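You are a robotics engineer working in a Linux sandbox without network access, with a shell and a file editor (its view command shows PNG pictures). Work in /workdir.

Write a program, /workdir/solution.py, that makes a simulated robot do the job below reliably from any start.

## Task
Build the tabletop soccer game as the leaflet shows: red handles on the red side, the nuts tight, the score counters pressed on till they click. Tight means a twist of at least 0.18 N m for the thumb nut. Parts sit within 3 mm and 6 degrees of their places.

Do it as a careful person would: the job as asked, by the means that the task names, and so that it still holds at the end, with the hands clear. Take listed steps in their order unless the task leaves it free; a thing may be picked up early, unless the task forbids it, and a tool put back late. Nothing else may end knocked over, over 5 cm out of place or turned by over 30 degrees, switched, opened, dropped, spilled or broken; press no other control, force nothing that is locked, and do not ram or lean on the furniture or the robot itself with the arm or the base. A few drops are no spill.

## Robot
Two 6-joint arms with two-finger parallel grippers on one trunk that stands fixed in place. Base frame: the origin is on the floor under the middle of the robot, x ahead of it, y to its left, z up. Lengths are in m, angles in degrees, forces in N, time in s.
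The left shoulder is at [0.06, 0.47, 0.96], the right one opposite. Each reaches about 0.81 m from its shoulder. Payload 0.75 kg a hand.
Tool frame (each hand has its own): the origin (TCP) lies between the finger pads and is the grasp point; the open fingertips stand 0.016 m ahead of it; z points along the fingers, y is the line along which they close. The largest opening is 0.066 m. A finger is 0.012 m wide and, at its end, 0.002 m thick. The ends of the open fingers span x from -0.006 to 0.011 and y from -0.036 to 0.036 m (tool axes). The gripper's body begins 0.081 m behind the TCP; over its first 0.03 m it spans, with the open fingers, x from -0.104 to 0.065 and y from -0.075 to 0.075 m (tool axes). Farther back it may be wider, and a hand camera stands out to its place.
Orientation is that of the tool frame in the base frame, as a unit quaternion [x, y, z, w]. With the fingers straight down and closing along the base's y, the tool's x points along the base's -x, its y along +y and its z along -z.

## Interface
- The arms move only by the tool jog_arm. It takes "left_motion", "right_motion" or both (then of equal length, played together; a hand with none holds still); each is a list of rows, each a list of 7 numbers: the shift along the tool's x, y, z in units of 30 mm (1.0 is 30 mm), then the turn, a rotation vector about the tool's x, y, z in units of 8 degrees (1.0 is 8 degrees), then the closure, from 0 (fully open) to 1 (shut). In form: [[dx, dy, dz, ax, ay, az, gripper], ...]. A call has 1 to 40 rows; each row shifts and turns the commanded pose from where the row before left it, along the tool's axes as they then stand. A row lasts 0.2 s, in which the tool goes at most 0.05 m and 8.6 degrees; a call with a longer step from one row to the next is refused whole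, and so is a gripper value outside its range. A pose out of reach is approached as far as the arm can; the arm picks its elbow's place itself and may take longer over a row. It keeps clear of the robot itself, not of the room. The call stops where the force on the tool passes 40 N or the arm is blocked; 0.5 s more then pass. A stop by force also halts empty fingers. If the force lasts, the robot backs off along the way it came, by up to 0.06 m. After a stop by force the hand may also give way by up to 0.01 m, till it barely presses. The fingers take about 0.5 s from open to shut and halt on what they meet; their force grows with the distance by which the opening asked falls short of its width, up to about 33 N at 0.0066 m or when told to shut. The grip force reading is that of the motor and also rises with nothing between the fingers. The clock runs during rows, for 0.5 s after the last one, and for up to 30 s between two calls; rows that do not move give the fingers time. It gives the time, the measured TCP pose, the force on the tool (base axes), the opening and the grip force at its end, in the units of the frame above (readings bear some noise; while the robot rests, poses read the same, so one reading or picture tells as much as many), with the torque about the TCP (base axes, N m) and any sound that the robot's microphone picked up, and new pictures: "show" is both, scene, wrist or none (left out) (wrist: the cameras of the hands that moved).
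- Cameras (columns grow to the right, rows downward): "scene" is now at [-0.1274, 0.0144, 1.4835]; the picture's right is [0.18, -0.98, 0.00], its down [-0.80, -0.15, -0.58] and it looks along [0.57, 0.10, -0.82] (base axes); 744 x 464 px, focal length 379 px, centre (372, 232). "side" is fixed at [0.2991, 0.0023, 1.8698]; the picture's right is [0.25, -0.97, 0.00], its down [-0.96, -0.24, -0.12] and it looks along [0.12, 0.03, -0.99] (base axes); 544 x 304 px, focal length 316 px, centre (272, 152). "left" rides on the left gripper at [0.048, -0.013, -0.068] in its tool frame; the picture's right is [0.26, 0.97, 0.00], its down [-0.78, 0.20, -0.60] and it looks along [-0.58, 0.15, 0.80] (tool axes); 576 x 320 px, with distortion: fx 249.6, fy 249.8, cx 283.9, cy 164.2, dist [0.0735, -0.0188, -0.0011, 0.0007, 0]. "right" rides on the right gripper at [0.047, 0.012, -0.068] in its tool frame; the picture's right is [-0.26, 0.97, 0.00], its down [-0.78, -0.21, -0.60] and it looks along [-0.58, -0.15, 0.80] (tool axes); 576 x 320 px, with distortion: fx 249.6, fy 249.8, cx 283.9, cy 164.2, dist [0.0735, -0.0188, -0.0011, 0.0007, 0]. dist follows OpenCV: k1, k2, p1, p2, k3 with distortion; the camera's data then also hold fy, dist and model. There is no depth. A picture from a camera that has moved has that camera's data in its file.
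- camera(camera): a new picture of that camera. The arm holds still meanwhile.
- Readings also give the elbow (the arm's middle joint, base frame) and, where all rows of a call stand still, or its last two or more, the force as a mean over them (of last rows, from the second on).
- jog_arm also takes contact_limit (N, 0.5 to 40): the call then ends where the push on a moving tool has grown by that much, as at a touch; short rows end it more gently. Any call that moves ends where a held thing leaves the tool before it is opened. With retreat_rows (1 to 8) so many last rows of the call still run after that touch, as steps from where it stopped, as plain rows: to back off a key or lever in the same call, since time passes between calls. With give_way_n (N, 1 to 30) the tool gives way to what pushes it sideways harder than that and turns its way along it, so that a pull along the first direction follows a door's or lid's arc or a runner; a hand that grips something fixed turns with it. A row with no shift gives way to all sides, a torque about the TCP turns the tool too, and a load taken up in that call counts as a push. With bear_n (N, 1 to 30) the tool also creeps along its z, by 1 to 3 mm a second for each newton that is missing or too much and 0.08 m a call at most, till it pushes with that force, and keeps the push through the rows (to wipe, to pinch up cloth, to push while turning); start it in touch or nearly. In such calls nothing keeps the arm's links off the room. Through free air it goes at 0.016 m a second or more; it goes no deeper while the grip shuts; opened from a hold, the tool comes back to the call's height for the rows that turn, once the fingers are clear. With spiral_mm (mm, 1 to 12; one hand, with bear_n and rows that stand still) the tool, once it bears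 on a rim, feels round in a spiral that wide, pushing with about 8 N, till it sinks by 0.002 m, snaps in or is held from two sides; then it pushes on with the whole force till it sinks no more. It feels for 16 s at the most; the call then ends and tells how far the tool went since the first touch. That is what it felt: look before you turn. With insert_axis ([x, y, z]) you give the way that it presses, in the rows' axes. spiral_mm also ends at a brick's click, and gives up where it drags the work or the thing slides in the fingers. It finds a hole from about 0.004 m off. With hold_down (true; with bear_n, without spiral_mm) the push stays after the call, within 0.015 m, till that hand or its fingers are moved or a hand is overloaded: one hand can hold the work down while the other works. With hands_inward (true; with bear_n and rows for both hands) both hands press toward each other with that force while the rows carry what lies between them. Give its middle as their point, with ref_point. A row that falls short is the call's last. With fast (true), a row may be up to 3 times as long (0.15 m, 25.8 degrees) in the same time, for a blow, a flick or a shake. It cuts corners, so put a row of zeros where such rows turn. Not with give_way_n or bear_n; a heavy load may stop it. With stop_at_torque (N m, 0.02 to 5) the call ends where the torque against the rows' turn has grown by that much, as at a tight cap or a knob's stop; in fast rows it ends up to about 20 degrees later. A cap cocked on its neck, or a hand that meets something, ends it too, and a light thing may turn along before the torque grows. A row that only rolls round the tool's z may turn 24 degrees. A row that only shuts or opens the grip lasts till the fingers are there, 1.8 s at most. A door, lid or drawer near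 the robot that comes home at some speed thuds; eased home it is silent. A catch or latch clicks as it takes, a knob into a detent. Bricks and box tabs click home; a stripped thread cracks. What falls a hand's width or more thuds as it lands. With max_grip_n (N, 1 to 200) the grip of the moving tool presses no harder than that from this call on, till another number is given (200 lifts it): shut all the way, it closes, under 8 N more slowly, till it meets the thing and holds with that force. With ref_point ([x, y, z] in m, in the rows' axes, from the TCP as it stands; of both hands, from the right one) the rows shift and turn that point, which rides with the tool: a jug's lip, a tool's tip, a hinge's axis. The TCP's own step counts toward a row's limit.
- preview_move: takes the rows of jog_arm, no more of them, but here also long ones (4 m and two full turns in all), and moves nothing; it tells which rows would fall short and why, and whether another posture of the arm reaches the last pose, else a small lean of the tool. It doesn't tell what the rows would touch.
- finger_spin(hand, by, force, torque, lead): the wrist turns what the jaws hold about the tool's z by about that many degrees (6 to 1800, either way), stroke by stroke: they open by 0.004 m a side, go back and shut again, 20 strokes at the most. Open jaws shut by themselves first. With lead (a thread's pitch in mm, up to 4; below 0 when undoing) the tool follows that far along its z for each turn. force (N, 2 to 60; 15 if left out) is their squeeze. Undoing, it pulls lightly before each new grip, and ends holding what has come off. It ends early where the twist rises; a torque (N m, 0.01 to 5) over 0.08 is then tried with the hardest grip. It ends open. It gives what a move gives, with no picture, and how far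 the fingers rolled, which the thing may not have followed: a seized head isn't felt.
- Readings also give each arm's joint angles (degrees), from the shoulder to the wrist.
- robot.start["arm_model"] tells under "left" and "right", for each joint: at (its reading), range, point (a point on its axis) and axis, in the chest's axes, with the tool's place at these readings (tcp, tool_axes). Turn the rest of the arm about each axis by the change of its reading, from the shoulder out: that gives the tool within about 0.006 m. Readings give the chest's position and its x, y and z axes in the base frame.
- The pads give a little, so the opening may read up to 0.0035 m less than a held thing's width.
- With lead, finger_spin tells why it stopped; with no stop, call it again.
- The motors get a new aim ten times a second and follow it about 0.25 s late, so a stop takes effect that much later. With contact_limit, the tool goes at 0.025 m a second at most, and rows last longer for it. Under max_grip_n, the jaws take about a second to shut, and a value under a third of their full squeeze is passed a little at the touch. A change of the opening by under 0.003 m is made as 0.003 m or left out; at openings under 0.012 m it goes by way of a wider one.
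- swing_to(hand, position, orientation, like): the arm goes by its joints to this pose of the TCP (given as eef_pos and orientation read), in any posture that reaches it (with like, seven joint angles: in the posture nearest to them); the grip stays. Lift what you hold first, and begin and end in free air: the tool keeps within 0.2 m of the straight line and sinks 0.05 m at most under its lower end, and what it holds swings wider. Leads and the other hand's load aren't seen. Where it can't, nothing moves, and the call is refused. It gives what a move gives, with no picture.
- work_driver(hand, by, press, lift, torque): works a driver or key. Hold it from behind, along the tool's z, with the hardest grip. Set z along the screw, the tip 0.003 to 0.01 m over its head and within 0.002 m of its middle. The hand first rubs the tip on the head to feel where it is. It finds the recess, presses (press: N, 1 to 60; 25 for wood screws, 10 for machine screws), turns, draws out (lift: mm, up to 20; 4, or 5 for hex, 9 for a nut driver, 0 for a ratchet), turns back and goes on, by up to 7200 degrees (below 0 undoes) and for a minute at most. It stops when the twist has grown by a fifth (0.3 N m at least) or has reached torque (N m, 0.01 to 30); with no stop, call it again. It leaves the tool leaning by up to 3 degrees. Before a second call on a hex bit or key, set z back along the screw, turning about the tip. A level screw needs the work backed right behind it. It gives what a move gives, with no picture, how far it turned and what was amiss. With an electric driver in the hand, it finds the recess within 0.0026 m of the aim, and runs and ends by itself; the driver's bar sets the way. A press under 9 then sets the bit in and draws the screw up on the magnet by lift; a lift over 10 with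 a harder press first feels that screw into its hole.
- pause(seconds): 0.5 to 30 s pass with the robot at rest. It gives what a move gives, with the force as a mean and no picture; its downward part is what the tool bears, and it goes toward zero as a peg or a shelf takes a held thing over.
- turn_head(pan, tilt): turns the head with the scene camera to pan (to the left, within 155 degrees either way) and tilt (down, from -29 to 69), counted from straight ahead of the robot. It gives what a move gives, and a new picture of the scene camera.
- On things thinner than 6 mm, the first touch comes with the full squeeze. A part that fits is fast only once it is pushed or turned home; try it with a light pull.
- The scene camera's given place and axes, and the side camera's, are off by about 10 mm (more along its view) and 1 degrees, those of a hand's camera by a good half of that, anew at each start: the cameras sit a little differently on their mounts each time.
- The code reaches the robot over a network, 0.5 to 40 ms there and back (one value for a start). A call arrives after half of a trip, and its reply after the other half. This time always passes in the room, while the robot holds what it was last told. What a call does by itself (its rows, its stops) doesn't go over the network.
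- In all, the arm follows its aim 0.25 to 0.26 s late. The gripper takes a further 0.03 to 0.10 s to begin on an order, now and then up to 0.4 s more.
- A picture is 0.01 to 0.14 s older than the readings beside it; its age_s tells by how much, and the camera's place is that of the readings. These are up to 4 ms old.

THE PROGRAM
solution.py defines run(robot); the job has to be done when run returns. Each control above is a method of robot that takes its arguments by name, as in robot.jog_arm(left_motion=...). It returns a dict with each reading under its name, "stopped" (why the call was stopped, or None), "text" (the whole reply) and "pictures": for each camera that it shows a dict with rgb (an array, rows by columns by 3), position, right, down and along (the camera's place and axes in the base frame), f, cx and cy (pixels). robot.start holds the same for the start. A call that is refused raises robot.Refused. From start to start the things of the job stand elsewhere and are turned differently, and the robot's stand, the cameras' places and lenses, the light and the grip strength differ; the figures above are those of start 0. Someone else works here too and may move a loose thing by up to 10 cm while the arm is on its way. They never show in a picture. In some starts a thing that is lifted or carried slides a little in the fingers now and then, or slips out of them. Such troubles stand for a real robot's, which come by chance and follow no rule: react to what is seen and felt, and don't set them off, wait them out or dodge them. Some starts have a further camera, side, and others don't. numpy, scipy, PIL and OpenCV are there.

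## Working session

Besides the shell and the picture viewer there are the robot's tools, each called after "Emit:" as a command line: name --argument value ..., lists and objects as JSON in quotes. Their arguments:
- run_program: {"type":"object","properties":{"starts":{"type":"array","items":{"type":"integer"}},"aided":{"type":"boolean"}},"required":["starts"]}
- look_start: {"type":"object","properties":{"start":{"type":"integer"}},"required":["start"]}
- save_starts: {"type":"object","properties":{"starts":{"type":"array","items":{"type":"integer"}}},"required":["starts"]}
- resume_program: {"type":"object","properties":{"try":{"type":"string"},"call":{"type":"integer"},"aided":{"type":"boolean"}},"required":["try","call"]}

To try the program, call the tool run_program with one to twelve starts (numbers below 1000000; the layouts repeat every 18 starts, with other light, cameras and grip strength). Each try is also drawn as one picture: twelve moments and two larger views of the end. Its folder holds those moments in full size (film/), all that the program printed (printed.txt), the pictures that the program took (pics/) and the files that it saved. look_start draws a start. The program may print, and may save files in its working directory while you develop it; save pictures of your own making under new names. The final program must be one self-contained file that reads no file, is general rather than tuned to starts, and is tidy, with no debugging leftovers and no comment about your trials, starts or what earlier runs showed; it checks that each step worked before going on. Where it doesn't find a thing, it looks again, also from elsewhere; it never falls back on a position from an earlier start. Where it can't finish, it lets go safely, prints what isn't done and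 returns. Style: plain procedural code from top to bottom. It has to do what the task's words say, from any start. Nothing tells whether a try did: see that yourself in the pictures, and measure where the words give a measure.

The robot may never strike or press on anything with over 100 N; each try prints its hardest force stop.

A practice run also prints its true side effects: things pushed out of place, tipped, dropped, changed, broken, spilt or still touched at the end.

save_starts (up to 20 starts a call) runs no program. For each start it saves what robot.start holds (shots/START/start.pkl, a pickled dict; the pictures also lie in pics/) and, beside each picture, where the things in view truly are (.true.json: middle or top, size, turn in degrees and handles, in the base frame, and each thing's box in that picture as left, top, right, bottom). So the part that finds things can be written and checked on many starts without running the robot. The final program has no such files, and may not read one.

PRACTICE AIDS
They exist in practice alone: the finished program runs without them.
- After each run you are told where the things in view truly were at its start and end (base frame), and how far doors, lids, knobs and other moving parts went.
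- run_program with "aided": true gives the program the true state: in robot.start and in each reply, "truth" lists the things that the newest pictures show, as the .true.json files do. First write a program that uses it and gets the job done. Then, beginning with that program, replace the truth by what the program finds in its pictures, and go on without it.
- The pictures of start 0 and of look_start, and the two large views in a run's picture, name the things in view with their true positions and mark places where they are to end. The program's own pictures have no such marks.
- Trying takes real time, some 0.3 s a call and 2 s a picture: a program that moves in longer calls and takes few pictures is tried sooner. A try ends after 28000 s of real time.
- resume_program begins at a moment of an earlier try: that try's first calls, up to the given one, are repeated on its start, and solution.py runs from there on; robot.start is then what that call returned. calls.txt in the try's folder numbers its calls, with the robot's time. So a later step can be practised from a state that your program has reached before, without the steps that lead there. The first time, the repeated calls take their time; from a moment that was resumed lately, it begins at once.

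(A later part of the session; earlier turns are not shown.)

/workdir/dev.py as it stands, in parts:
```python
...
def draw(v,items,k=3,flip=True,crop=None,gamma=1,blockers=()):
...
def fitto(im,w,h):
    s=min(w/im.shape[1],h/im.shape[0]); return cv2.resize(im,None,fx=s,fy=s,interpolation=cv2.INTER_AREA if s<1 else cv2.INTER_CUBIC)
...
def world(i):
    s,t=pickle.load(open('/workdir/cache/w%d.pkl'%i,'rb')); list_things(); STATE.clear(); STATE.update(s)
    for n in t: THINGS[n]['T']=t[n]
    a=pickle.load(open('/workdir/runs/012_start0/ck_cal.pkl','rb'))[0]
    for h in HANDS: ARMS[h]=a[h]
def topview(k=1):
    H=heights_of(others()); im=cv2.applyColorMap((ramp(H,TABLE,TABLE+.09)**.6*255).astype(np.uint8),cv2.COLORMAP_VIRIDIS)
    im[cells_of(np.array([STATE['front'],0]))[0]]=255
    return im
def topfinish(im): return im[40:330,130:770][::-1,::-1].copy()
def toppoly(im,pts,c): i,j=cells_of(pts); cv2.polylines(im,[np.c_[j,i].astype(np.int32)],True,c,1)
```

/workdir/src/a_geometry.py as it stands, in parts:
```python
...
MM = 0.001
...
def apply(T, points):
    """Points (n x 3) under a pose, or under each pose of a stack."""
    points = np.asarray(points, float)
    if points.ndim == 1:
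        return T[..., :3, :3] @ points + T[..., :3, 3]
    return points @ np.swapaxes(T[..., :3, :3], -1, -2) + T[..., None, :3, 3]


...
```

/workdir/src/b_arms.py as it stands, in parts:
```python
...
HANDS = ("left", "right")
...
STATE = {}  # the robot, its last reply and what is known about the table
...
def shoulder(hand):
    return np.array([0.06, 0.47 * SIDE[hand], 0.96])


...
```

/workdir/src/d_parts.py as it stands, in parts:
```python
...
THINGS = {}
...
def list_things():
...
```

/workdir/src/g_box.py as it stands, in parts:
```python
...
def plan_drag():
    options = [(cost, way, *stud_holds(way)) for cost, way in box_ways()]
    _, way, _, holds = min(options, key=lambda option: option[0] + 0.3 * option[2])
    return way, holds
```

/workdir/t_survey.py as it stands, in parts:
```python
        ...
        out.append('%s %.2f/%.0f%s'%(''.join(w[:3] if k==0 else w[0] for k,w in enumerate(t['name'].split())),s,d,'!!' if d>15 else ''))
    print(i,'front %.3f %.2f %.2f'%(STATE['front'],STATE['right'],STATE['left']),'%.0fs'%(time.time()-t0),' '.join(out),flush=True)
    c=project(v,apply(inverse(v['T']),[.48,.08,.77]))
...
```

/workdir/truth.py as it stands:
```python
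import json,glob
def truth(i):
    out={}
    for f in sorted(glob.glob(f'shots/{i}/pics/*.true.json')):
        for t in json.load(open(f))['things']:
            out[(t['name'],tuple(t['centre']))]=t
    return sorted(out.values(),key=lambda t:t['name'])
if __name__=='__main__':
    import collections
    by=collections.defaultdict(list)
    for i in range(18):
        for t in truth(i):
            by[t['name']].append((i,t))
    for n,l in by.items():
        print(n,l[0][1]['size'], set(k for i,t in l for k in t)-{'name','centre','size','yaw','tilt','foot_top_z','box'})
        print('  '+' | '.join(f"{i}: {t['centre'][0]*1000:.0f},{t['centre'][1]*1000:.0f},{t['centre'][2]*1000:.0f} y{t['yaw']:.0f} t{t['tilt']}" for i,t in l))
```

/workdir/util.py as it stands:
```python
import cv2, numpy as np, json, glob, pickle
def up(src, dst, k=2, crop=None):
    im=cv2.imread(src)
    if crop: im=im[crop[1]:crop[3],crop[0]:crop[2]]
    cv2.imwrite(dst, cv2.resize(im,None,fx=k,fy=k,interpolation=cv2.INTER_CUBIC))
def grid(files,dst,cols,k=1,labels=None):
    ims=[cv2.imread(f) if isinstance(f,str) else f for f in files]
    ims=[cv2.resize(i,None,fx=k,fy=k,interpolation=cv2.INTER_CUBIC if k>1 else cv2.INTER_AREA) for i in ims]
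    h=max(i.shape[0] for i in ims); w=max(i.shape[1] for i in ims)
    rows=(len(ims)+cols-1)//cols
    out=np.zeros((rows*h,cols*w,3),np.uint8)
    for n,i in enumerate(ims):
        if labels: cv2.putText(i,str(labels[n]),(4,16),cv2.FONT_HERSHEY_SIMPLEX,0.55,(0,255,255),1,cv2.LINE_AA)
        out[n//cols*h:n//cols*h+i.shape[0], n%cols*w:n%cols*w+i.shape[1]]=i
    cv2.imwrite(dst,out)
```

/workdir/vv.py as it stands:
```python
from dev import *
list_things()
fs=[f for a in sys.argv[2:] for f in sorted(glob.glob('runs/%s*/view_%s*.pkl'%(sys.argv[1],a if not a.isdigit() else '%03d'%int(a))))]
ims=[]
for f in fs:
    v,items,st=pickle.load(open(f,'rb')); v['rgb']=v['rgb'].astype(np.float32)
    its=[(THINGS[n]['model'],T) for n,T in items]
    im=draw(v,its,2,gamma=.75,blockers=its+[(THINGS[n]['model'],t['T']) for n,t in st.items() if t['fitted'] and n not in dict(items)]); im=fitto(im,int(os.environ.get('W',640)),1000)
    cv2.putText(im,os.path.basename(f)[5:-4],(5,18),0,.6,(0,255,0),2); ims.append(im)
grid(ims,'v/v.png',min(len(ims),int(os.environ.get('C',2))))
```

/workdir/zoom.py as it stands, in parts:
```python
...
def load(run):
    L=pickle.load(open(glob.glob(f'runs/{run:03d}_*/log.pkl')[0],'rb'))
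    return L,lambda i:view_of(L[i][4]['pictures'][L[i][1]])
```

Emit:
resume_program --try "028_start14" --call 652

```text
start 14: the program ran to its end; ended at 1560 s after 173 calls; force stops 0; side effects: none; picture: runs/031_start14/film.png
truly, at the start (base frame, m): soccer game box middle [0.445, 0.08, 0.784], turned -90.0 degrees; red keeper rod middle [0.413, 0.375, 0.787], turned -99.0 degrees; blue striker rod middle [0.43, 0.48, 0.787], turned -99.0 degrees; red striker rod middle [0.404, 0.32, 0.787], turned -99.0 degrees; blue keeper rod middle [0.421, 0.426, 0.787], turned -99.0 degrees; red goal middle [0.533, -0.221, 0.783], turned -18.0 degrees; top rail middle [0.435, -0.298, 0.762], turned 0.0 degrees; blue goal middle [0.429, -0.226, 0.783], turned 99.0 degrees; top rail middle [0.435, -0.352, 0.762], turned 0.0 degrees; red score counter middle [0.351, -0.126, 0.756], turned 101.0 degrees; thumb nut middle [0.57, -0.147, 0.755], turned -90.0 degrees; thumb nut middle [0.51, -0.147, 0.755], turned -90.0 degrees; blue score counter middle [0.291, -0.231, 0.756], turned -7.0 degrees; thumb nut middle [0.61, -0.303, 0.749], turned -121.0 degrees; thumb nut middle [0.335, -0.195, 0.755], turned -98.0 degrees; soccer parts board middle [0.435, -0.25, 0.748], turned -90.0 degrees
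truly, at the end (base frame, m): soccer game box middle [0.335, 0.079, 0.784], turned -90.0 degrees; red keeper rod middle [0.316, 0.176, 0.785], turned -91.0 degrees; blue striker rod middle [0.358, 0.109, 0.785], turned 90.0 degrees; red striker rod middle [0.315, 0.047, 0.785], turned -91.0 degrees; blue keeper rod middle [0.358, -0.018, 0.785], turned 90.0 degrees; red goal middle [0.337, 0.222, 0.785], turned -90.0 degrees; top rail middle [0.416, 0.078, 0.814], turned 90.0 degrees; blue goal middle [0.333, -0.065, 0.785], turned 90.0 degrees; top rail middle [0.254, 0.08, 0.814], turned 90.0 degrees; red score counter middle [0.337, 0.222, 0.828], turned -91.0 degrees; thumb nut middle [0.57, -0.147, 0.755], turned -90.0 degrees; thumb nut middle [0.51, -0.147, 0.755], turned -90.0 degrees; blue score counter middle [0.333, -0.066, 0.829], turned 90.0 degrees; thumb nut middle [0.61, -0.303, 0.749], turned -121.0 degrees; thumb nut middle [0.253, -0.046, 0.827], turned 67.0 degrees; rod rack middle [0.42, 0.4, 0.772], turned -99.0 degrees
 0.55] [1.1, 3.3, 8.3]
== checkpoint blue_counter call 746 clock 1403.7 cpu 31
look red counter [(np.float32(0.68), np.float64(0.65)), (np.float32(0.68), np.float64(0.63))] [-0.9 -0.5  0.3  2.8  5.5  0.5] (345.2 -114.8 755.5 yaw 156.5 tilt 91.4)
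plan red counter right 6.2 31 60 (416.9 52.4 820.4 yaw 179.9 tilt 0.0) False
hover red counter 0.67 0.66 [ 1.1  0.7  0.3  1.4 -2.6 -0.4]
  down [ 1.5  1.5  2.6  0.3 -0.3 -0.2]
  shut 0.0595 [-0.2, 1.3, 0.0]
  in hand 0.58 0.6 [ 1.7 -0.1 -2.8 -0.5  3.7 -0.3]
    feel -2.9/1 -1.4/2 0.2/2 1.1/3 2.4/4 3.9/5 drift [0.9 1. ]
  set down 3.9
look red counter [(np.float32(0.66), np.float64(0.65)), (np.float32(0.65), np.float64(0.66))] [ 4.4  1.6 -1.8  1.3 -0.4 -1.8] (421.3 54.0 818.6 yaw 178.1 tilt 1.3)
plan red counter left 0.0 1 0 (335.9 223.5 814.2 yaw 89.9 tilt 0.1) True
hover red counter 0.7 0.68 [ 0.3  0.   0.9 -0.2  0.5 -0.1]
  down [-0.4  0.3 -0.5  0.1  0.1 -0.1]
  shut 0.0149 [4.1, -5.2, 2.0]
  in hand 0.55 0.64 [-1.2  0.4 -0.3 -0.6 -0.1 -0.2]
  box 0.62 0.71 [ 0.1  0.9 -1.3 -0.4 -0.2 -0.1]
  goal 0.81 0.74 [-0.4  0.1  0.2  0.1 -0.1  0. ]
  in hand 0.52 0.65 [-0.   0.1 -0.1 -0.1 -0.1 -0.2]
  box 0.63 0.6 [ 0.4  0.1 -0.5 -0.  -0.   0. ]
  goal 0.82 0.83 [-0.3 -0.1  0.2  0.  -0.   0.1]
    feel 1.3/2 0.5/1 -0.0/2 0.2/2 drift [ 0.4 -0.3]
  in hand 0.56 0.57 [-0.  -0.2 -0.  -0.   0.   0.4]
  box 0.62 0.74 [-0.3 -0.4 -0.2  0.  -0.   0. ]
  goal 0.78 0.8 [-0.1  0.6  0.2 -0.   0.   0. ]
  try [0. 0.] landed [-0.3 -0.2  2.4] under rim 4.6 [-0.  -0.2 -0.4]
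== checkpoint counter_in call 802 clock 1529.5 cpu 52
    feel 1.1/5 2.4/8 3.7/11 5.1/14 drift [ 0.7 -0.6]
  in hand 0.55 0.56 [ 0.   0.  -0.1 -0.2  0.1 -0.1]
  box 0.58 0.57 [ 0.6 -0.1  0.2  0.  -0.  -0. ]
  goal 0.78 0.81 [ 0.3 -0.1  0.1  0.  -0.   0.1]
  pressed [ 0.29 -0.66  1.41 -0.04 -0.32 -0.51] [-2.3, 2.8, 14.0]
    feel 1.5/9 3.0/9 4.5/13 5.9/16 7.3/17 drift [ 0.6 -0.5]
  in hand 0.56 0.58 [ 0.1 -0.  -0.  -0.1  0.4  0.1]
  box 0.56 0.66 [-0.   0.5 -0.6 -0.1  0.   0.1]
  goal 0.78 0.76 [ 0.4 -0.7  0.1  0.   0.  -0. ]
  pressed [ 0.57 -1.01  1.57 -0.   -0.05 -0.69] [-3.5, 3.6, 16.6]
   [816 jog_arm] None ['heard: snap']
    feel 1.6/11 3.0/17 3.9/12 5.1/14 6.6/18 8.1/21 9.5/24 11.0/25 drift [ 0.5 -0.1]
  in hand 0.6 0.62 [ 0.2  0.1 -0.2 -0.6  1.9 -0.2]
  box 0.58 0.73 [ 0.2 -0.4  0.2 -0.  -0.  -0.2]
  goal 0.8 0.7 [ 0.4 -0.5  0.2  0.1  0.  -0. ]
  pressed [ 0.69 -0.21  0.74  0.37  1.52 -0.33] [-9.3, 9.3, 26.5]
== checkpoint red_counter call 825 clock 1560.4 cpu 61
```

```bash
cd /workdir; head -75 runs/031_start14/printed.txt | cut -c1-200; W=600 python vv.py 031 rest sight_blue; ls runs/031_start14/view*
```

```text
look blue counter [(np.float32(0.49), np.float64(0.65)), (np.float32(0.51), np.float64(0.62))] [-1.6  2.9 -1.1  7.4 10.1  2.6] (308.9 -232.6 755.5 yaw 175.4 tilt 89.2)
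plan blue counter right 8.9 1 0 (294.3 -246.3 757.0 yaw -179.5 tilt 90.0) False
hover blue counter 0.51 0.69 [-0.1  0.2 -0.2 -0.4  0.3  0.2]
  down [-0.4  0.2  0.6 -0.1  0.1 -0.2]
  shut 0.0594 [-0.7, -1.4, -0.5]
  in hand 0.67 0.63 [-0.7 -0.2  0.2  0.4  0.1  0.3]
    feel 1.1/3 0.8/2 0.3/2 1.0/1 1.1/2 1.3/8 drift [-0.8 -0.3]
  set down 2.6
look blue counter [(np.float32(0.68), np.float64(0.77)), (np.float32(0.68), np.float64(0.75))] [-1.1 -2.   0.5  0.5  1.5 -0.3] (293.2 -248.3 757.5 yaw -18.7 tilt 91.1)
plan blue counter right 5.8 41 50 (417.0 2.4 820.4 yaw -0.6 tilt 0.0) False
hover blue counter 0.56 0.64 [-0.1  1.8 -1.9  0.4 -0.3  0.3]
  down [ 0.7  1.5 -0.2  0.1 -0.3 -0.2]
  shut 0.0594 [1.8, 0.7, -0.1]
  in hand 0.52 0.6 [-0.1  0.1 -0.2  0.5  0.1  0.3]
    feel 0.7/3 0.7/2 0.7/2 1.2/3 2.7/4 4.0/5 drift [0.  0.8]
  set down 4.0
look blue counter [(np.float32(0.66), np.float64(0.64)), (np.float32(0.66), np.float64(0.65))] [ 0.6  0.5 -1.3 -0.5  0.  -0.7] (417.6 2.9 819.1 yaw -1.3 tilt 0.5)
plan blue counter right 0.1 10 10 (335.4 -59.7 814.4 yaw 89.4 tilt 0.1) True
hover blue counter 0.54 0.65 [ 0.8 -0.5  3.8 -1.1 -0.7  0.2]
  down [ 1.2  0.7  1.9  0.2 -0.1  0.1]
  shut 0.0147 [1.5, 0.9, 0.4]
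  in hand 0.53 0.55 [-1.6 -0.4  3.7  1.3  1.8  0.1]
  box 0.74 0.85 [ 1.  -4.4 -0.6  0.3  0.   0.6]
  goal 0.89 0.92 [-0.3 -0.   0.1  0.  -0.   0.3]
  in hand 0.53 0.59 [-0.  -0.3  0.1  0.6  0.5  0.4]
  box 0.74 0.84 [-0.6 -0.5  1.1 -0.2 -0.2 -0.1]
  goal 0.86 0.88 [ 0.7  0.4 -0.1 -0.   0.  -0.2]
    feel 0.5/1 0.8/1 0.9/3 2.0/2 drift [-0.4 -0.7]
  in hand 0.54 0.55 [-0.  -0.1  0.   0.4  0.   0. ]
  box 0.73 0.89 [-0.2  0.2 -0.1 -0.1  0.  -0. ]
  goal 0.82 0.85 [ 0.2 -1.   0.3  0.   0.   0. ]
  try [0. 0.] landed [0.7 0.1 4. ] under rim 3.0 [0.2 0.  0.5]
== checkpoint counter_in call 735 clock 1388.2 cpu 29
    feel 0.4/1 1.5/2 2.2/2 1.9/4 3.3/4 4.5/4 5.8/6 drift [-0.6  0.6]
  in hand 0.54 0.55 [-0.  -0.1  0.1  0.2  0.1  0.4]
  box 0.73 0.91 [ 0.1 -0.1 -0.3  0.   0.   0. ]
  goal 0.85 0.92 [-0.   0.4  0.1 -0.  -0.   0. ]
  pressed [-0.63  1.   -0.37  0.54 -0.05  0.55] [1.1, 3.3, 8.3]
== checkpoint blue_counter call 746 clock 1403.7 cpu 31
look red counter [(np.float32(0.68), np.float64(0.65)), (np.float32(0.68), np.float64(0.63))] [-0.9 -0.5  0.3  2.8  5.5  0.5] (345.2 -114.8 755.5 yaw 156.5 tilt 91.4)
plan red counter right 6.2 31 60 (416.9 52.4 820.4 yaw 179.9 tilt 0.0) False
hover red counter 0.67 0.66 [ 1.1  0.7  0.3  1.4 -2.6 -0.4]
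  down [ 1.5  1.5  2.6  0.3 -0.3 -0.2]
  shut 0.0595 [-0.2, 1.3, 0.0]
  in hand 0.58 0.6 [ 1.7 -0.1 -2.8 -0.5  3.7 -0.3]
    feel -2.9/1 -1.4/2 0.2/2 1.1/3 2.4/4 3.9/5 drift [0.9 1. ]
  set down 3.9
look red counter [(np.float32(0.66), np.float64(0.65)), (np.float32(0.65), np.float64(0.66))] [ 4.4  1.6 -1.8  1.3 -0.4 -1.8] (421.3 54.0 818.6 yaw 178.1 tilt 1.3)
plan red counter left 0.0 1 0 (335.9 223.5 814.2 yaw 89.9 tilt 0.1) True
hover red counter 0.7 0.68 [ 0.3  0.   0.9 -0.2  0.5 -0.1]
  down [-0.4  0.3 -0.5  0.1  0.1 -0.1]
  shut 0.0149 [4.1, -5.2, 2.0]
  in hand 0.55 0.64 [-1.2  0.4 -0.3 -0.6 -0.1 -0.2]
  box 0.62 0.71 [ 0.1  0.9 -1.3 -0.4 -0.2 -0.1]
  goal 0.81 0.74 [-0.4  0.1  0.2  0.1 -0.1  0. ]
  in hand 0.52 0.65 [-0.   0.1 -0.1 -0.1 -0.1 -0.2]
  box 0.63 0.6 [ 0.4  0.1 -0.5 -0.  -0.   0. ]
  goal 0.82 0.83 [-0.3 -0.1  0.2  0.  -0.   0.1]
    feel 1.3/2 0.5/1 -0.0/2 0.2/2 drift [ 0.4 -0.3]
  in hand 0.56 0.57 [-0.  -0.2 -0.  -0.   0.   0.4]
  box 0.62 0.74 [-0.3 -0.4 -0.2  0.  -0.   0. ]
  goal 0.78 0.8 [-0.1  0.6  0.2 -0.   0.   0. ]
  try [0. 0.] landed [-0.3 -0.2  2.4] under rim 4.6 [-0.  -0.2 -0.4]
== checkpoint counter_in call 802 clock 1529.5 cpu 52
    feel 1.1/5 2.4/8 3.7/11 5.1/14 drift [ 0.7 -0.6]
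  in hand 0.55 0.56 [ 0.   0.  -0.1 -0.2  0.1 -0.1]
  box 0.58 0.57 [ 0.6 -0.1  0.2  0.  -0.  -0. ]
  goal 0.78 0.81 [ 0.3 -0.1  0.1  0.  -0.   0.1]
  pressed [ 0.29 -0.66  1.41 -0.04 -0.32 -0.51] [-2.3, 2.8, 14.0]
    feel 1.5/9 3.0/9 4.5/13 5.9/16 7.3/17 drift [ 0.6 -0.5]
  in hand 0.56 0.58 [ 0.1 -0.  -0.  -0.1  0.4  0.1]
  box 0.56 0.66 [-0.   0.5 -0.6 -0.1  0.   0.1]
  goal 0.78 0.76 [ 0.4 -0.7  0.1  0.   0.  -0. ]
  pressed [ 0.57 -1.01  1.57 -0.   -0.05 -0.69] [-3.5, 3.6, 16.6]
   [816 jog_arm] None ['heard: snap']
runs/031_start14/view_001_look_blue_counter.pkl
runs/031_start14/view_002_hover_blue_counter.pkl
runs/031_start14/view_003_rest_blue_counter.pkl
runs/031_start14/view_004_look_blue_counter.pkl
runs/031_start14/view_005_hover_blue_counter.pkl
runs/031_start14/view_006_rest_blue_counter.pkl
runs/031_start14/view_007_look_blue_counter.pkl
runs/031_start14/view_008_hover_blue_counter.pkl
runs/031_start14/view_009_sight_blue_counter.pkl
runs/031_start14/view_010_sight_blue_counter.pkl
runs/031_start14/view_011_sight_blue_counter.pkl
runs/031_start14/view_012_sight_blue_counter.pkl
runs/031_start14/view_013_look_red_counter.pkl
runs/031_start14/view_014_hover_red_counter.pkl
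runs/031_start14/view_015_rest_red_counter.pkl
runs/031_start14/view_016_look_red_counter.pkl
runs/031_start14/view_017_hover_red_counter.pkl
runs/031_start14/view_018_sight_red_counter.pkl
runs/031_start14/view_019_sight_red_counter.pkl
runs/031_start14/view_020_sight_red_counter.pkl
runs/031_start14/view_021_sight_red_counter.pkl
runs/031_start14/view_022_sight_red_counter.pkl
runs/031_start14/view_023_sight_red_counter.pklTraceback (most recent call last):
  File "/workdir/vv.py", line 10, in <module>
    grid(ims,'v/v.png',min(len(ims),int(os.environ.get('C',2))))
    ~~~~^^^^^^^^^^^^^^^^^^^^^^^^^^^^^^^^^^^^^^^^^^^^^^^^^^^^^^^^
  File "/workdir/util.py", line 9, in grid
    h=max(i.shape[0] for i in ims); w=max(i.shape[1] for i in ims)
ValueError: max() iterable argument is empty
```

```bash
cd /workdir; awk '/checkpoint red_goal/,/checkpoint rail_2/' runs/028_start14/printed.txt | grep -v "^    feel" | cut -c1-170
```

```text
== checkpoint red_goal call 219 clock 450.2 cpu 68
look red keeper rod [(np.float32(0.56), np.float64(0.69)), (np.float32(0.57), np.float64(0.7))] [-3.3 -2.2  1.8  2.6 -0.2  0.6] (432.7 372.4 796.7 yaw -98.8 tilt 8.8)
plan red keeper rod left 0.1 9 0 (338.1 182.9 795.2 yaw -90.8 tilt 0.4) True
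hover red keeper rod 0.61 0.69 [ 0.2 -0.4  1.1  0.5 -0.5 -0.1]
  down [ 0.2 -0.3 -1.4  0.1 -0.  -0. ]
  shut 0.0067 [1.7, -0.2, -0.5]
  in hand 0.71 0.85 [ 0.9  0.3 -0.4  0.2  0.2 -0.1]
  box 0.8 0.94 [-0.2 -0.1  0.3 -0.   0.1  0.1]
  in hand 0.65 0.81 [ 0.1  0.1 -0.2  0.1  0.1 -0.2]
  box 0.78 0.93 [ 0.   0.1 -0.1 -0.1  0.1 -0. ]
  in hand 0.6 0.73 [-0.1  0.   0.2  0.  -0.4  0.1]
  box 0.74 0.95 [-0.1  0.   0.  -0.   0.  -0. ]
  try [0. 0.] landed [0.4 0.5 5.7] under rim 10.3 [ 0.1 -0.7 -0. ]
  home 0.3 [ 0.8 -0.8  0.6 -0.  -0.7 -0. ]
== checkpoint red_keeper_rod call 252 clock 507.7 cpu 77
look blue keeper rod [(np.float32(0.6), np.float64(0.74)), (np.float32(0.6), np.float64(0.72))] [-3.7 -4.3  3.4 -8.5  2.1  0.1] (440.9 426.9 797.5 yaw -98.9 tilt 10.7)
plan blue keeper rod left 0.3 15 10 (335.3 -7.4 796.6 yaw 89.2 tilt 0.2) True
hover blue keeper rod 0.6 0.69 [ 0.2 -0.   0.6 -1.   0.1 -0.2]
  down [ 0.3  0.4 -0.5  0.  -0.2 -0.1]
  shut 0.0067 [4.4, -0.1, 0.9]
  in hand 0.61 0.82 [ 0.9 -0.1 -0.2  0.1  0.3  0.2]
  box 0.81 0.9 [ 1.2  0.7  1.  -0.2  0.4 -0. ]
  in hand 0.58 0.81 [ 0.1  0.7 -0.5  0.  -0.4 -0.6]
  box 0.82 0.96 [-0.1 -0.4  0.  -0.1 -0.  -0. ]
  in hand 0.59 0.73 [ 0.2  0.4 -1.5  0.3 -1.1 -0.2]
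  box 0.82 0.91 [-0.3  0.   0.2  0.  -0.  -0. ]
  try [0. 0.] landed [-0.9 -1.6  8. ] under rim 8.0 [-0.1  0.8  0.5]
  home 1.7 [ 2.1 -1.3  1.9 -0.1  0.7  0.6]
== checkpoint blue_keeper_rod call 288 clock 571.9 cpu 88
look red striker rod [(np.float32(0.54), np.float64(0.69)), (np.float32(0.55), np.float64(0.67))] [-0.5 -2.9 -1.2 18.  -2.5 -0.4] (424.5 318.8 797.7 yaw -98.9 tilt 11.7)
plan red striker rod left 0.2 12 0 (336.8 55.7 796.9 yaw -90.8 tilt 0.4) True
hover red striker rod 0.54 0.64 [-0.4 -0.4  0.7 -1.7  0.2  0.1]
  down [-2.1  1.7 -0.8  0.4  0.4  0.3]
  shut 0.0067 [-2.2, 0.8, -0.2]
  in hand 0.61 0.62 [-0.1 -0.1  0.1  1.2  0.1 -0.1]
  box 0.75 0.89 [ 0.5 -2.7  0.7 -0.2  0.2  0. ]
  in hand 0.58 0.58 [ 0.3  0.  -0.6 -0.  -0.2 -0.1]
  box 0.78 0.94 [ 0.   0.  -0.1  0.   0.   0. ]
  in hand 0.57 0.57 [-0.6  0.   0.9 -0.1 -0.7  0. ]
  box 0.75 0.91 [ 0.  -0.2 -0.1  0.  -0.  -0. ]
  try [0. 0.] landed [-0.5  0.4  7. ] under rim 9.0 [-0.3 -0.8 -0.2]
  home 0.7 [ 1.3 -0.6  0.7 -0.6 -1.1 -0.3]
== checkpoint red_striker_rod call 323 clock 634.5 cpu 97
look blue striker rod [(np.float32(0.56), np.float64(0.69)), (np.float32(0.57), np.float64(0.68))] [-4.8 -4.2  4.1 -9.1  1.5 -0.3] (448.9 480.2 797.6 yaw -99.2 tilt 11.6)
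plan blue striker rod left 0.2 12 0 (337.9 116.7 796.4 yaw 89.2 tilt 0.2) True
hover blue striker rod 0.58 0.67 [-0.1  0.4  0.8  0.2  0.   0.4]
  down [-0.6  0.1  0.6  0.  -0.   0. ]
  shut 0.0067 [-0.7, 0.0, 0.9]
  in hand 0.59 0.63 [-0.3 -0.3  0.1 -0.   0.2  0.2]
  box 0.74 0.91 [ 0.6 -0.   0.2 -0.1  0.3 -0.1]
  in hand 0.57 0.6 [-0.2  0.1 -0.4 -0.6 -0.9 -0.2]
  box 0.75 0.9 [ 0.3 -0.1  0.2 -0.  -0.  -0. ]
  in hand 0.55 0.6 [ 0.   0.1 -1.2  0.1 -1.2  0.1]
  box 0.71 0.86 [-0.2 -0.2  0.1 -0.  -0.  -0. ]
  try [0. 0.] landed [ 0.7 -0.1  7.2] under rim 8.8 [ 0.1  1.2 -0.1]
  home 2.0 [ 0.2  0.6  2.  -0.2  0.9 -0. ]
== checkpoint blue_striker_rod call 359 clock 703.9 cpu 110
look rail 1 [(np.float32(0.63), np.float64(0.8)), (np.float32(0.63), np.float64(0.78))] [-1.6  8.1  5.8 15.9  0.3  1. ] (440.7 -350.8 756.7 yaw 0.6 tilt 1.1)
plan rail 1 right 3.1 1 0 (522.0 -215.8 749.4 yaw -0.9 tilt 0.0) False
hover rail 1 0.7 0.92 [-1.6 -0.5  1.  -8.3 -0.  -0.2]
  down [ 0.4 -0.4  1.1 -0.  -0.1 -0.4]
  shut 0.0192 [-4.9, -1.6, 1.2]
  in hand 0.68 0.88 [-0.7  0.4  1.4 -0.5 -0.5  0.7]
  set down 3.1
look rail 1 [(np.float32(0.67), np.float64(0.92)), (np.float32(0.67), np.float64(0.92))] [ 0.9  0.5  0.9 -0.9  1.2 -0.3] (522.9 -215.3 750.3 yaw -1.2 tilt 1.5)
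plan rail 1 right 0.1 14 15 (257.0 85.5 808.9 yaw -90.9 tilt 0.3) True
hover rail 1 0.62 0.9 [-1.2  0.2 -2.3  0.5 -0.9  0.5]
  down [ 0.   1.2  0.5  0.3 -0.2 -0.1]
  shut 0.0194 [-0.4, 0.0, -0.1]
  in hand 0.63 0.94 [-0.8 -1.  -0.9  0.  -0.3  0.5]
  box 0.7 0.87 [-0.3  0.9  0.6  0.1  0.   0.2]
  in hand 0.61 0.94 [-0.2 -0.1  0.2  0.2  0.  -0.1]
  box 0.73 0.88 [-0.1 -0.2  0.  -0.  -0.  -0. ]
  in hand 0.61 0.95 [-0.2 -0.1  0.4 -0.  -0.  -0. ]
  box 0.64 0.81 [-0.  -0.1 -0.1 -0.1  0.  -0.1]
  try [0. 0.] landed [-0.7  1.3 14. ] under rim 7.0 [-0.3 -0.1 -0.2]
  in hand 0.61 0.93 [-0.  0.  0. -0. -0. -0.]
  box 0.66 0.76 [-0.2 -0.2 -0.2  0.   0.   0.1]
  far end 0 [ 125.49    1.5    15.43 -124.51    1.2    15.96]
  home -0.3 [1.4 0.9 0.7 0.4 0.1 0.1]
== checkpoint rail_1 call 431 clock 844.2 cpu 123
look rail 2 [(np.float32(0.54), np.float64(0.96)), (np.float32(0.54), np.float64(0.96))] [  -2.3    4.7    5.8   -3.1   -8.9 -179. ] (439.7 -296.8 755.9 yaw -179.5 tilt 0
plan rail 2 right 0.8 15 15 (418.0 83.9 808.2 yaw -90.7 tilt 0.0) True
hover rail 2 0.6 0.95 [ 0.3  0.7 -0.2 -2.  -0.2 -0.1]
  down [ 0.2  1.3 -0.6  0.  -0.2 -0.1]
  shut 0.0194 [0.6, -0.3, -1.1]
  in hand 0.66 0.92 [-0.2 -1.7  0.3  0.1  0.   0.8]
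  box 0.66 0.86 [ 0.3 -0.7 -0.1  0.   0.1 -0. ]
  in hand 0.66 0.93 [ 0.1 -0.   0.2 -0.3  0.1  0.1]
  box 0.63 0.85 [-0.3  0.1 -0.  -0.  -0.   0. ]
  in hand 0.64 0.91 [ 0.   0.2 -0.1 -0.1 -0.  -0.1]
  box 0.64 0.77 [ 0.2 -0.2 -0.   0.  -0.  -0. ]
  try [0. 0.] landed [-0.8 -0.4 13.9] under rim 7.1 [-0.5  0.4  0.5]
  in hand 0.65 0.91 [-0.1 -0.   0.2  0.1  0.  -0.1]
  box 0.66 0.81 [-0.3 -0.1  0.   0.  -0.  -0. ]
  far end 0 [ 124.73    1.44   13.66 -125.26    2.42   11.79]
  home -0.2 [ 2.1  0.2 -0.4 -0.1 -0.2 -0. ]
== checkpoint rail_2 call 470 clock 912.9 cpu 134
```

```bash
cd /workdir; W=760 C=2 python vv.py 028 24 25 28 33; python truth.py | grep -A1 "rod" | cut -c1-700
```

```text
blue keeper rod [0.021, 0.265, 0.062] set()
  0: 501,425,787 y-88 t11 | 1: 453,371,787 y-86 t11 | 2: 496,449,787 y-78 t11 | 3: 504,400,787 y-83 t11 | 4: 461,399,787 y-81 t11 | 5: 400,482,787 y-88 t11 | 6: 512,548,787 y-85 t11 | 7: 452,499,787 y-104 t11 | 8: 489,387,787 y-91 t11 | 9: 551,485,787 y-81 t11 | 10: 512,378,787 y-91 t11 | 11: 512,372,787 y-91 t11 | 12: 498,398,787 y-95 t11 | 13: 498,452,787 y-90 t11 | 14: 421,426,787 y-99 t11 | 15: 477,390,787 y-99 t11 | 16: 461,457,787 y-89 t11 | 17: 532,429,787 y-98 t11
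--
blue striker rod [0.021, 0.265, 0.062] set()
  0: 499,480,787 y-88 t0 | 1: 406,467,775 y96 t16 | 2: 398,567,748 y86 t87 | 3: 498,454,787 y-83 t0 | 4: 453,454,787 y-81 t0 | 5: 399,537,787 y-88 t0 | 6: 507,603,787 y-85 t0 | 7: 465,553,787 y-104 t0 | 8: 490,443,787 y-91 t0 | 9: 543,539,787 y-81 t0 | 10: 596,476,774 y-63 t13 | 11: 513,427,787 y-91 t0 | 12: 502,453,787 y-95 t0 | 13: 498,507,787 y-90 t0 | 14: 430,480,787 y-99 t0 | 15: 486,445,787 y-99 t0 | 16: 460,512,787 y-89 t0 | 17: 540,484,787 y-98 t0
--
red keeper rod [0.021, 0.265, 0.062] set()
  0: 502,374,787 y-88 t11 | 1: 457,320,787 y-86 t11 | 2: 507,398,787 y-78 t11 | 3: 511,349,787 y-83 t11 | 4: 469,348,787 y-81 t11 | 5: 402,430,787 y-88 t11 | 6: 516,497,787 y-85 t11 | 7: 440,449,787 y-104 t11 | 8: 488,336,787 y-91 t11 | 9: 559,434,787 y-81 t11 | 10: 511,326,787 y-91 t11 | 11: 512,320,787 y-91 t11 | 12: 494,347,787 y-95 t11 | 13: 498,400,787 y-90 t11 | 14: 413,375,787 y-99 t11 | 15: 469,339,787 y-99 t11 | 16: 463,406,787 y-89 t11 | 17: 525,378,787 y-98 t11
--
red striker rod [0.021, 0.265, 0.062] set()
  0: 503,318,787 y-88 t0 | 1: 460,265,787 y-86 t0 | 2: 518,344,787 y-78 t0 | 3: 517,294,787 y-83 t0 | 4: 478,294,787 y-81 t0 | 5: 404,375,787 y-88 t0 | 6: 521,442,787 y-85 t0 | 7: 427,395,787 y-104 t0 | 8: 487,281,787 y-91 t0 | 9: 567,379,787 y-81 t0 | 10: 510,271,787 y-91 t0 | 11: 511,265,787 y-91 t0 | 12: 489,292,787 y-95 t0 | 13: 498,345,787 y-90 t0 | 14: 404,320,787 y-99 t0 | 15: 415,252,753 y85 t107 | 16: 464,351,787 y-89 t0 | 17: 517,324,787 y-98 t0
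--
rod rack [0.23, 0.3, 0.064] set()
  2: 505,424,772 y-78 t0 | 12: 499,372,772 y-95 t0
```

View /workdir/v/v.png

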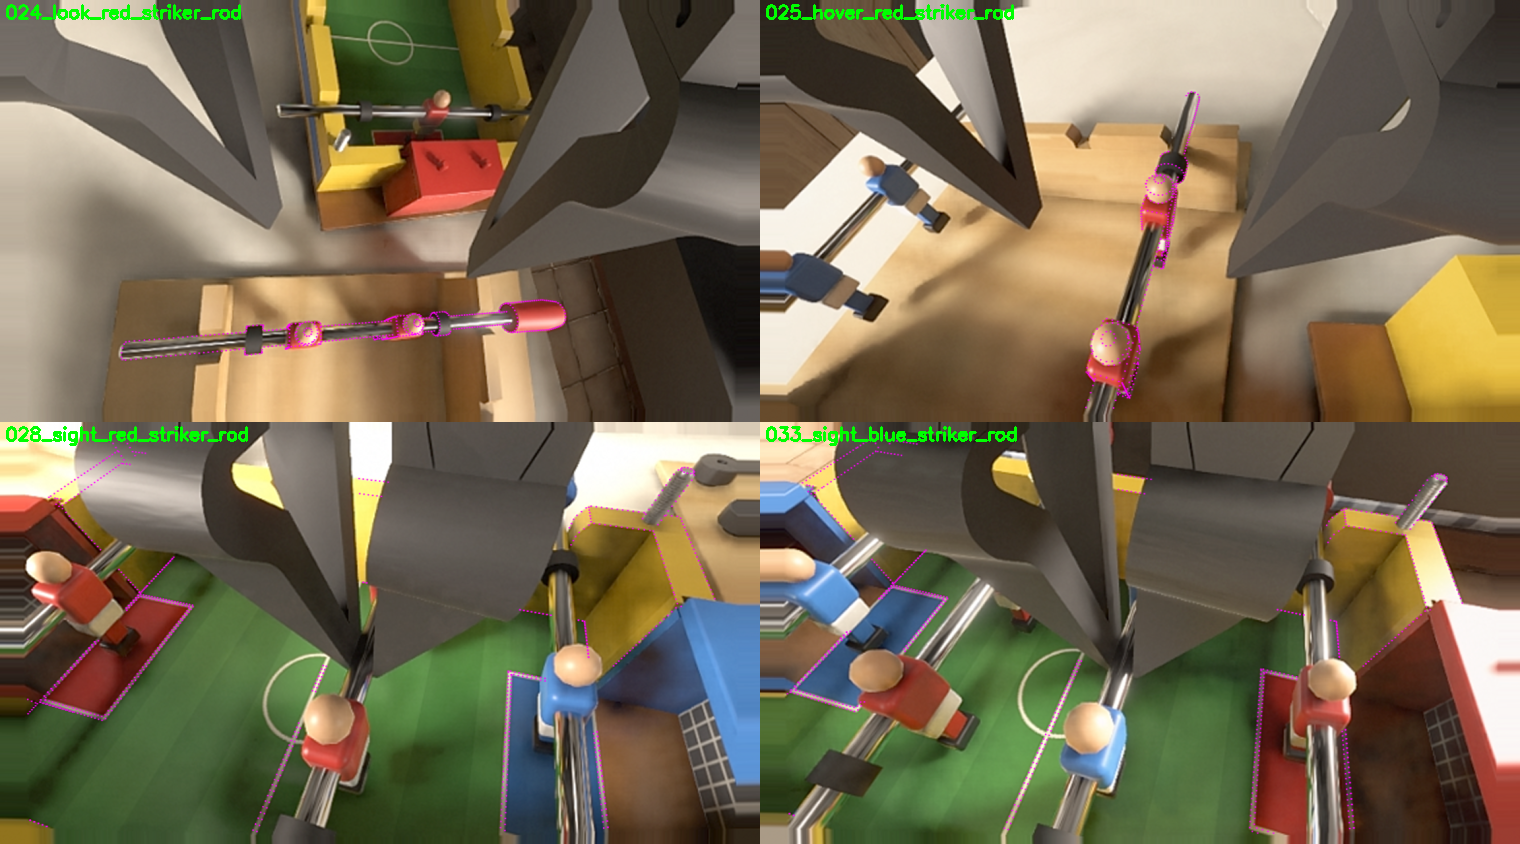

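```bash
cd /workdir; cat t_box.py; cat t_plan.py; cat mkcache.py
```

```text
from dev import *
for i in range(18):
    world(i); t0=time.time()
    if i in (0,3,10,17): THINGS["nut 4"]["T"]=None
    if i==4: THINGS["red counter"]["T"]=None
    way,holds=plan_drag()
    room = cv2.distanceTransform((heights_of(others(THINGS['box'])) < TABLE + MM).astype(np.uint8), cv2.DIST_L2, 5) * CELL
    print(i,way[-1][:2,3]*1000,'%.0f->%.0f'%(yaw_of(way[0]),yaw_of(way[-1])),'reach %.3f'%stud_distances(way[-1]).min(0).max(),[round(np.degrees(np.arccos(min(1,-h[0,2,2])))) for h in holds.values()],len(holds['left']),'sep %.2f'%length(holds['left'][0,:3,3]-holds['right'][0,:3,3]),'room %.0f'%(room[cells_of(apply(way,BOX_RIM))].min()*1000),'%.1fs'%(time.time()-t0))
from dev import *
from truth import truth
ORDER=['red goal','blue goal','red keeper rod','blue keeper rod','red striker rod','blue striker rod','rail 1','rail 2','nut 1','nut 2','nut 3','nut 4','red counter','blue counter']
BAD={0:['nut 4'],1:['red goal'],2:['red goal'],3:['nut 4'],4:['red counter'],10:['nut 4','blue goal'],12:['blue keeper rod'],17:['nut 4','red goal']}
def tilt(T): return round(np.degrees(np.arccos(min(1,-T[2,2]))))
for i in map(int,sys.argv[1:]):
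    world(i)
    for n in BAD.get(i,[]): THINGS[n]['T']=None
    for n in ('board','rack'): t=THINGS[n]; t['T']=shift(*t['T'][:2,3],TABLE)@turn('z',yaw_of(t['T']))
    THINGS['box']['T']=plan_drag()[0][-1]; used=[]; out=[]; t0=time.time()
    for n in ORDER:
        t=THINGS[n]
        if t['T'] is None: continue
        s=''
        for hop in range(4):
            seats=[x for x in seats_of(t) if not any(np.allclose(x,u) for u in used)]
            p=plan_hop(t,seats)
            if not np.isfinite(p['cost']): s+=' FAIL'; t['T']=None; break
            s+=' %s%d/%d'%(p['hand'][0].upper(),tilt(p['before']@p['grasp']),tilt(p['after']@p['grasp']))+('(%.1f)'%p['cost'] if hop==0 else '')
            t['T']=p['after']
            if p['seat'] is not None: used.append(p['seat']); t['fitted']=True; break
            s+='@%d'%round((t['T'][2,3]-TABLE)*1000)
            if t['kind']=='rail' and abs(t['T'][2,2])<.9: t['T']=shift(*t['T'][:2,3],t['T'][2,3]-.009)@turn('z',yaw_of(t['T']))
        out.append(''.join(w[0] for w in n.split())+s)
    print(i,'%.0fs'%(time.time()-t0),' | '.join(out),flush=True)
from dev import *
from truth import truth
NAME={'box':'soccer game box','board':'soccer parts board','rack':'rod rack'}
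def tname(t): return NAME.get(t['name']) or {'rail':'top rail','nut':'thumb nut'}.get(t['kind']) or t['name'].replace('counter','score counter')
for i in map(int,sys.argv[1:]):
    L=pickle.load(open(glob.glob(f'runs/01[01]_start{i}/log.pkl')[0],'rb')); r=L[0][4]; v=view_of(r['pictures']['scene']); v['white']=white_of([v])
    TR=truth(i)+r['truth']; STATE.clear()
    list_things(); find_table(v)
    b=[x for x in TR if x['name']=='soccer game box'][0]; THINGS['box']['T']=shift(*b['centre'][:2],TABLE)@turn('z',b['yaw'])
    correct_head_camera(v); find_table(v); survey(v); out=[]
    for t in THINGS.values():
        c=[np.array(x['centre']) for x in TR if x['name']==tname(t)]
        if t['T'] is None: out.append(t['name']+' NONE'); continue
        d=min(length((middle_of(t)-x)[:2]) for x in c)*1000 if c else -1
        out.append('%s %.0f%s'%(''.join(w[:3] if k==0 else w[0] for k,w in enumerate(t['name'].split())),d,'!!' if d>15 else ''))
    print(i,'%.3f'%STATE['front'],' '.join(out),flush=True)
    pickle.dump((dict(STATE),{n:t['T'] for n,t in THINGS.items()}),open('cache/w%d.pkl'%i,'wb'))
```

```bash
cd /workdir; python t_box.py; cat > t.py <<'E'
from dev import *
ims=[]
for i in (0,9,13,17,6,2):
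    world(i)
    if i in (0,3,10,17): THINGS["nut 4"]["T"]=None
    way,holds=plan_drag(); im=topview()
    toppoly(im,apply(way[-1],np.array([[167,87,0],[167,-87,0],[-167,-87,0],[-167,87,0]])*MM),(0,0,255))
    for h in HANDS:
        a=np.linspace(-2,2,90); toppoly(im,shoulder(h)+.58*np.c_[np.cos(a),np.sin(a),0*a],(255,255,255))
    im=topfinish(im); cv2.putText(im,str(i)+' front %.3f'%STATE['front'],(5,18),0,.6,(0,255,0),2); ims.append(im)
grid(ims,'v/v.png',2)
E
python t.py
```

```text
0 [484.  80.] 1->74 reach 0.620 [30, 20] 29 sep 0.30 room 16 2.2s
1 [442.  30.] -90->-98 reach 0.581 [10, 0] 31 sep 0.30 room 16 2.5s
2 [396.  80.] -169->-98 reach 0.576 [5, 5] 31 sep 0.30 room 10 3.1s
3 [396.  40.] -4->82 reach 0.547 [25, 0] 31 sep 0.29 room 18 2.6s
4 [369.  30.] -86->-90 reach 0.541 [15, 0] 31 sep 0.30 room 26 2.3s
5 [333. 150.] -85->-90 reach 0.569 [0, 5] 31 sep 0.30 room 22 2.2s
6 [371. 210.] -85->-90 reach 0.549 [0, 20] 31 sep 0.30 room 20 3.5s
7 [331. 170.] -94->-90 reach 0.552 [0, 5] 31 sep 0.30 room 22 3.4s
8 [377.  20.] 154->90 reach 0.540 [0, 15] 31 sep 0.30 room 18 3.2s
9 [417. 120.] -96->-90 reach 0.639 [10, 15] 31 sep 0.30 room 18 2.6s
10 [417.  20.] -99->-90 reach 0.570 [0, 30] 31 sep 0.30 room 22 2.1s
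11 [379.  50.] -176->-90 reach 0.562 [20, 5] 31 sep 0.30 room 8 1.9s
12 [369.  40.] 9->90 reach 0.548 [15, 0] 31 sep 0.30 room 15 2.0s
13 [419.  70.] -145->-90 reach 0.605 [5, 15] 31 sep 0.30 room 18 2.1s
14 [383.  90.] -90->-106 reach 0.555 [0, 0] 31 sep 0.30 room 11 2.0s
15 [369.  30.] -168->-90 reach 0.541 [20, 0] 31 sep 0.30 room 3 2.4s
16 [346.  50.] 173->-90 reach 0.539 [10, 0] 31 sep 0.30 room 19 2.2s
17 [462.  90.] -91->-106 reach 0.610 [25, 10] 31 sep 0.30 room 17 2.6s
```

View /workdir/v/v.png

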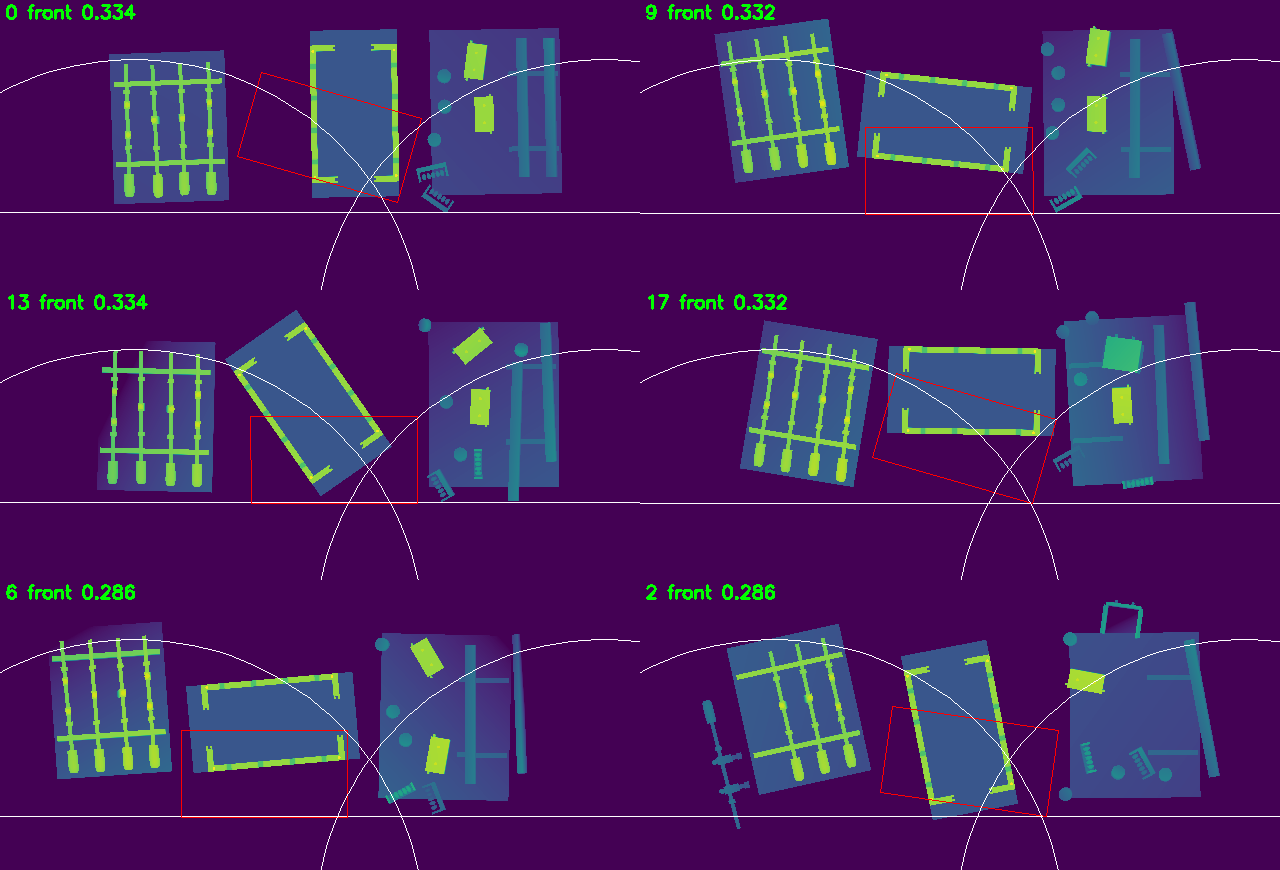

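```bash
cd /workdir; ls runs/028_start14/view_0[5-7]*; cat > t.py <<'E'
from dev import *
list_things()
fs=sorted(glob.glob('runs/028*/view_*spin.pkl'))[-1:]+sorted(glob.glob('runs/028*/view_*hover_nut*.pkl'))[-1:]+sorted(glob.glob('runs/028*/view_*look_nut*.pkl'))[-1:]+sorted(glob.glob('runs/028*/view_*sight_nut*.pkl'))[-1:]
ims=[]
for f in fs:
    v,items,st=pickle.load(open(f,'rb')); v['rgb']=v['rgb'].astype(np.float32)
    its=[(THINGS[n]['model'],T) for n,T in items[:1]]
    ims.append(fitto(draw(v,its,6,crop='auto',gamma=.6),560,440))
grid(ims,'v/v.png',2)
E
python t.py
```

```text
runs/028_start14/view_050_hover_nut_1.pkl
runs/028_start14/view_051_sight_nut_1.pkl
runs/028_start14/view_052_sight_nut_1.pkl
runs/028_start14/view_053_sight_nut_1.pkl
runs/028_start14/view_054_sight_nut_1.pkl
runs/028_start14/view_055_sight_nut_1.pkl
runs/028_start14/view_056_spin.pkl
runs/028_start14/view_057_spin.pkl
runs/028_start14/view_058_spin.pkl
runs/028_start14/view_059_spin.pkl
runs/028_start14/view_060_spin.pkl
runs/028_start14/view_061_spin.pkl
runs/028_start14/view_062_spin.pkl
runs/028_start14/view_063_spin.pkl
runs/028_start14/view_064_look_blue_counter.pklTraceback (most recent call last):
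  File "/workdir/t.py", line 8, in <module>
    ims.append(fitto(draw(v,its,6,crop='auto',gamma=.6),560,440))
                     ~~~~^^^^^^^^^^^^^^^^^^^^^^^^^^^^^^
  File "/workdir/dev.py", line 17, in draw
    uv=np.vstack(allp); a=np.maximum(uv.min(0)-15,0).astype(int); b=(uv.max(0)+15).astype(int)
                                     ~~~~~~^^^
    return umr_minimum(a, axis, None, out, keepdims, initial, where)
ValueError: zero-size array to reduction operation minimum which has no identity
```

View /workdir/v/v.png

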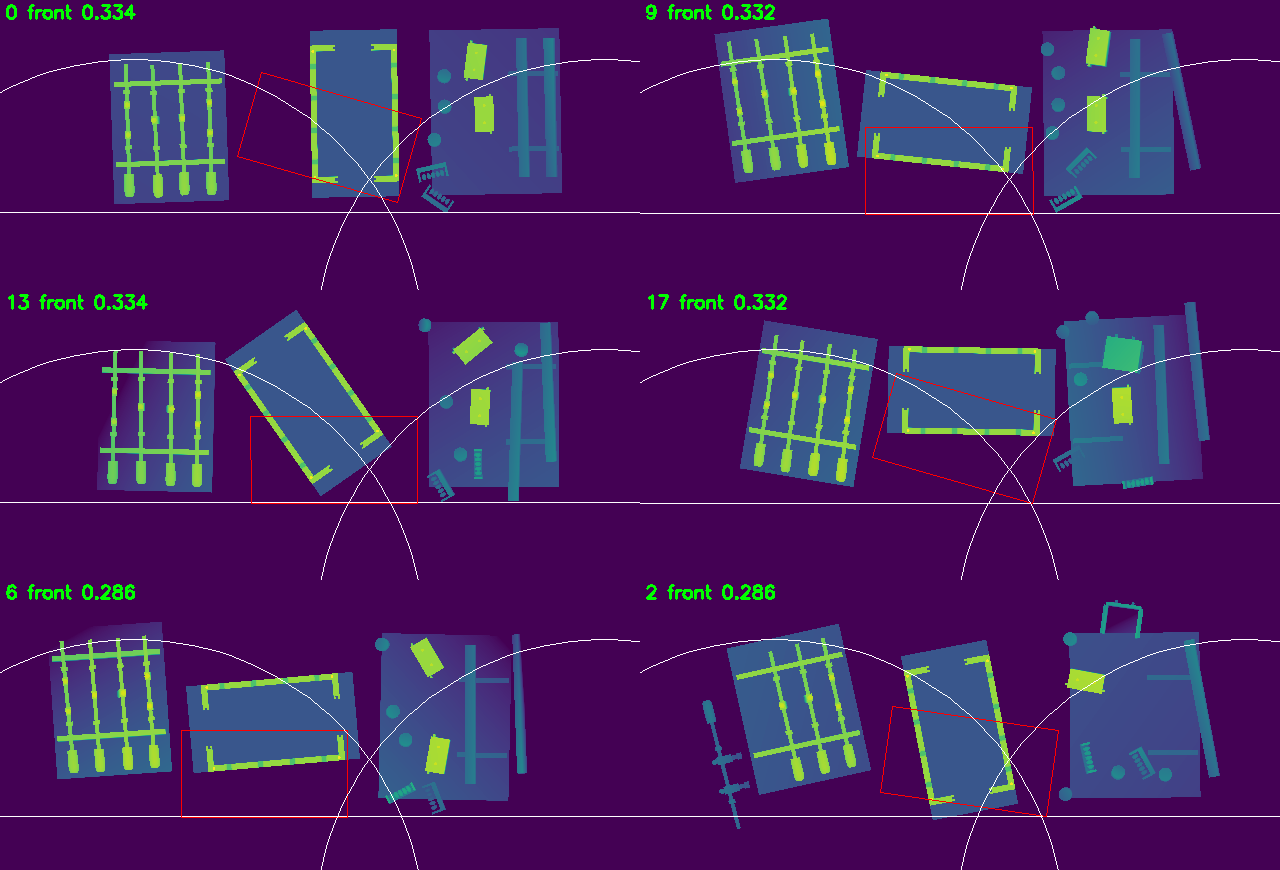

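```bash
cd /workdir; sed -i "s/v\['rgb'\]=v\['rgb'\].astype(np.float32)/v['rgb']=v['rgb'].astype(np.float32); v['hidden']=v['hidden']\&False/" t.py; python t.py && python -c "
import cv2; print(cv2.imread('/workdir/v/v.png').shape)"
```

```text
(880, 880, 3)
```

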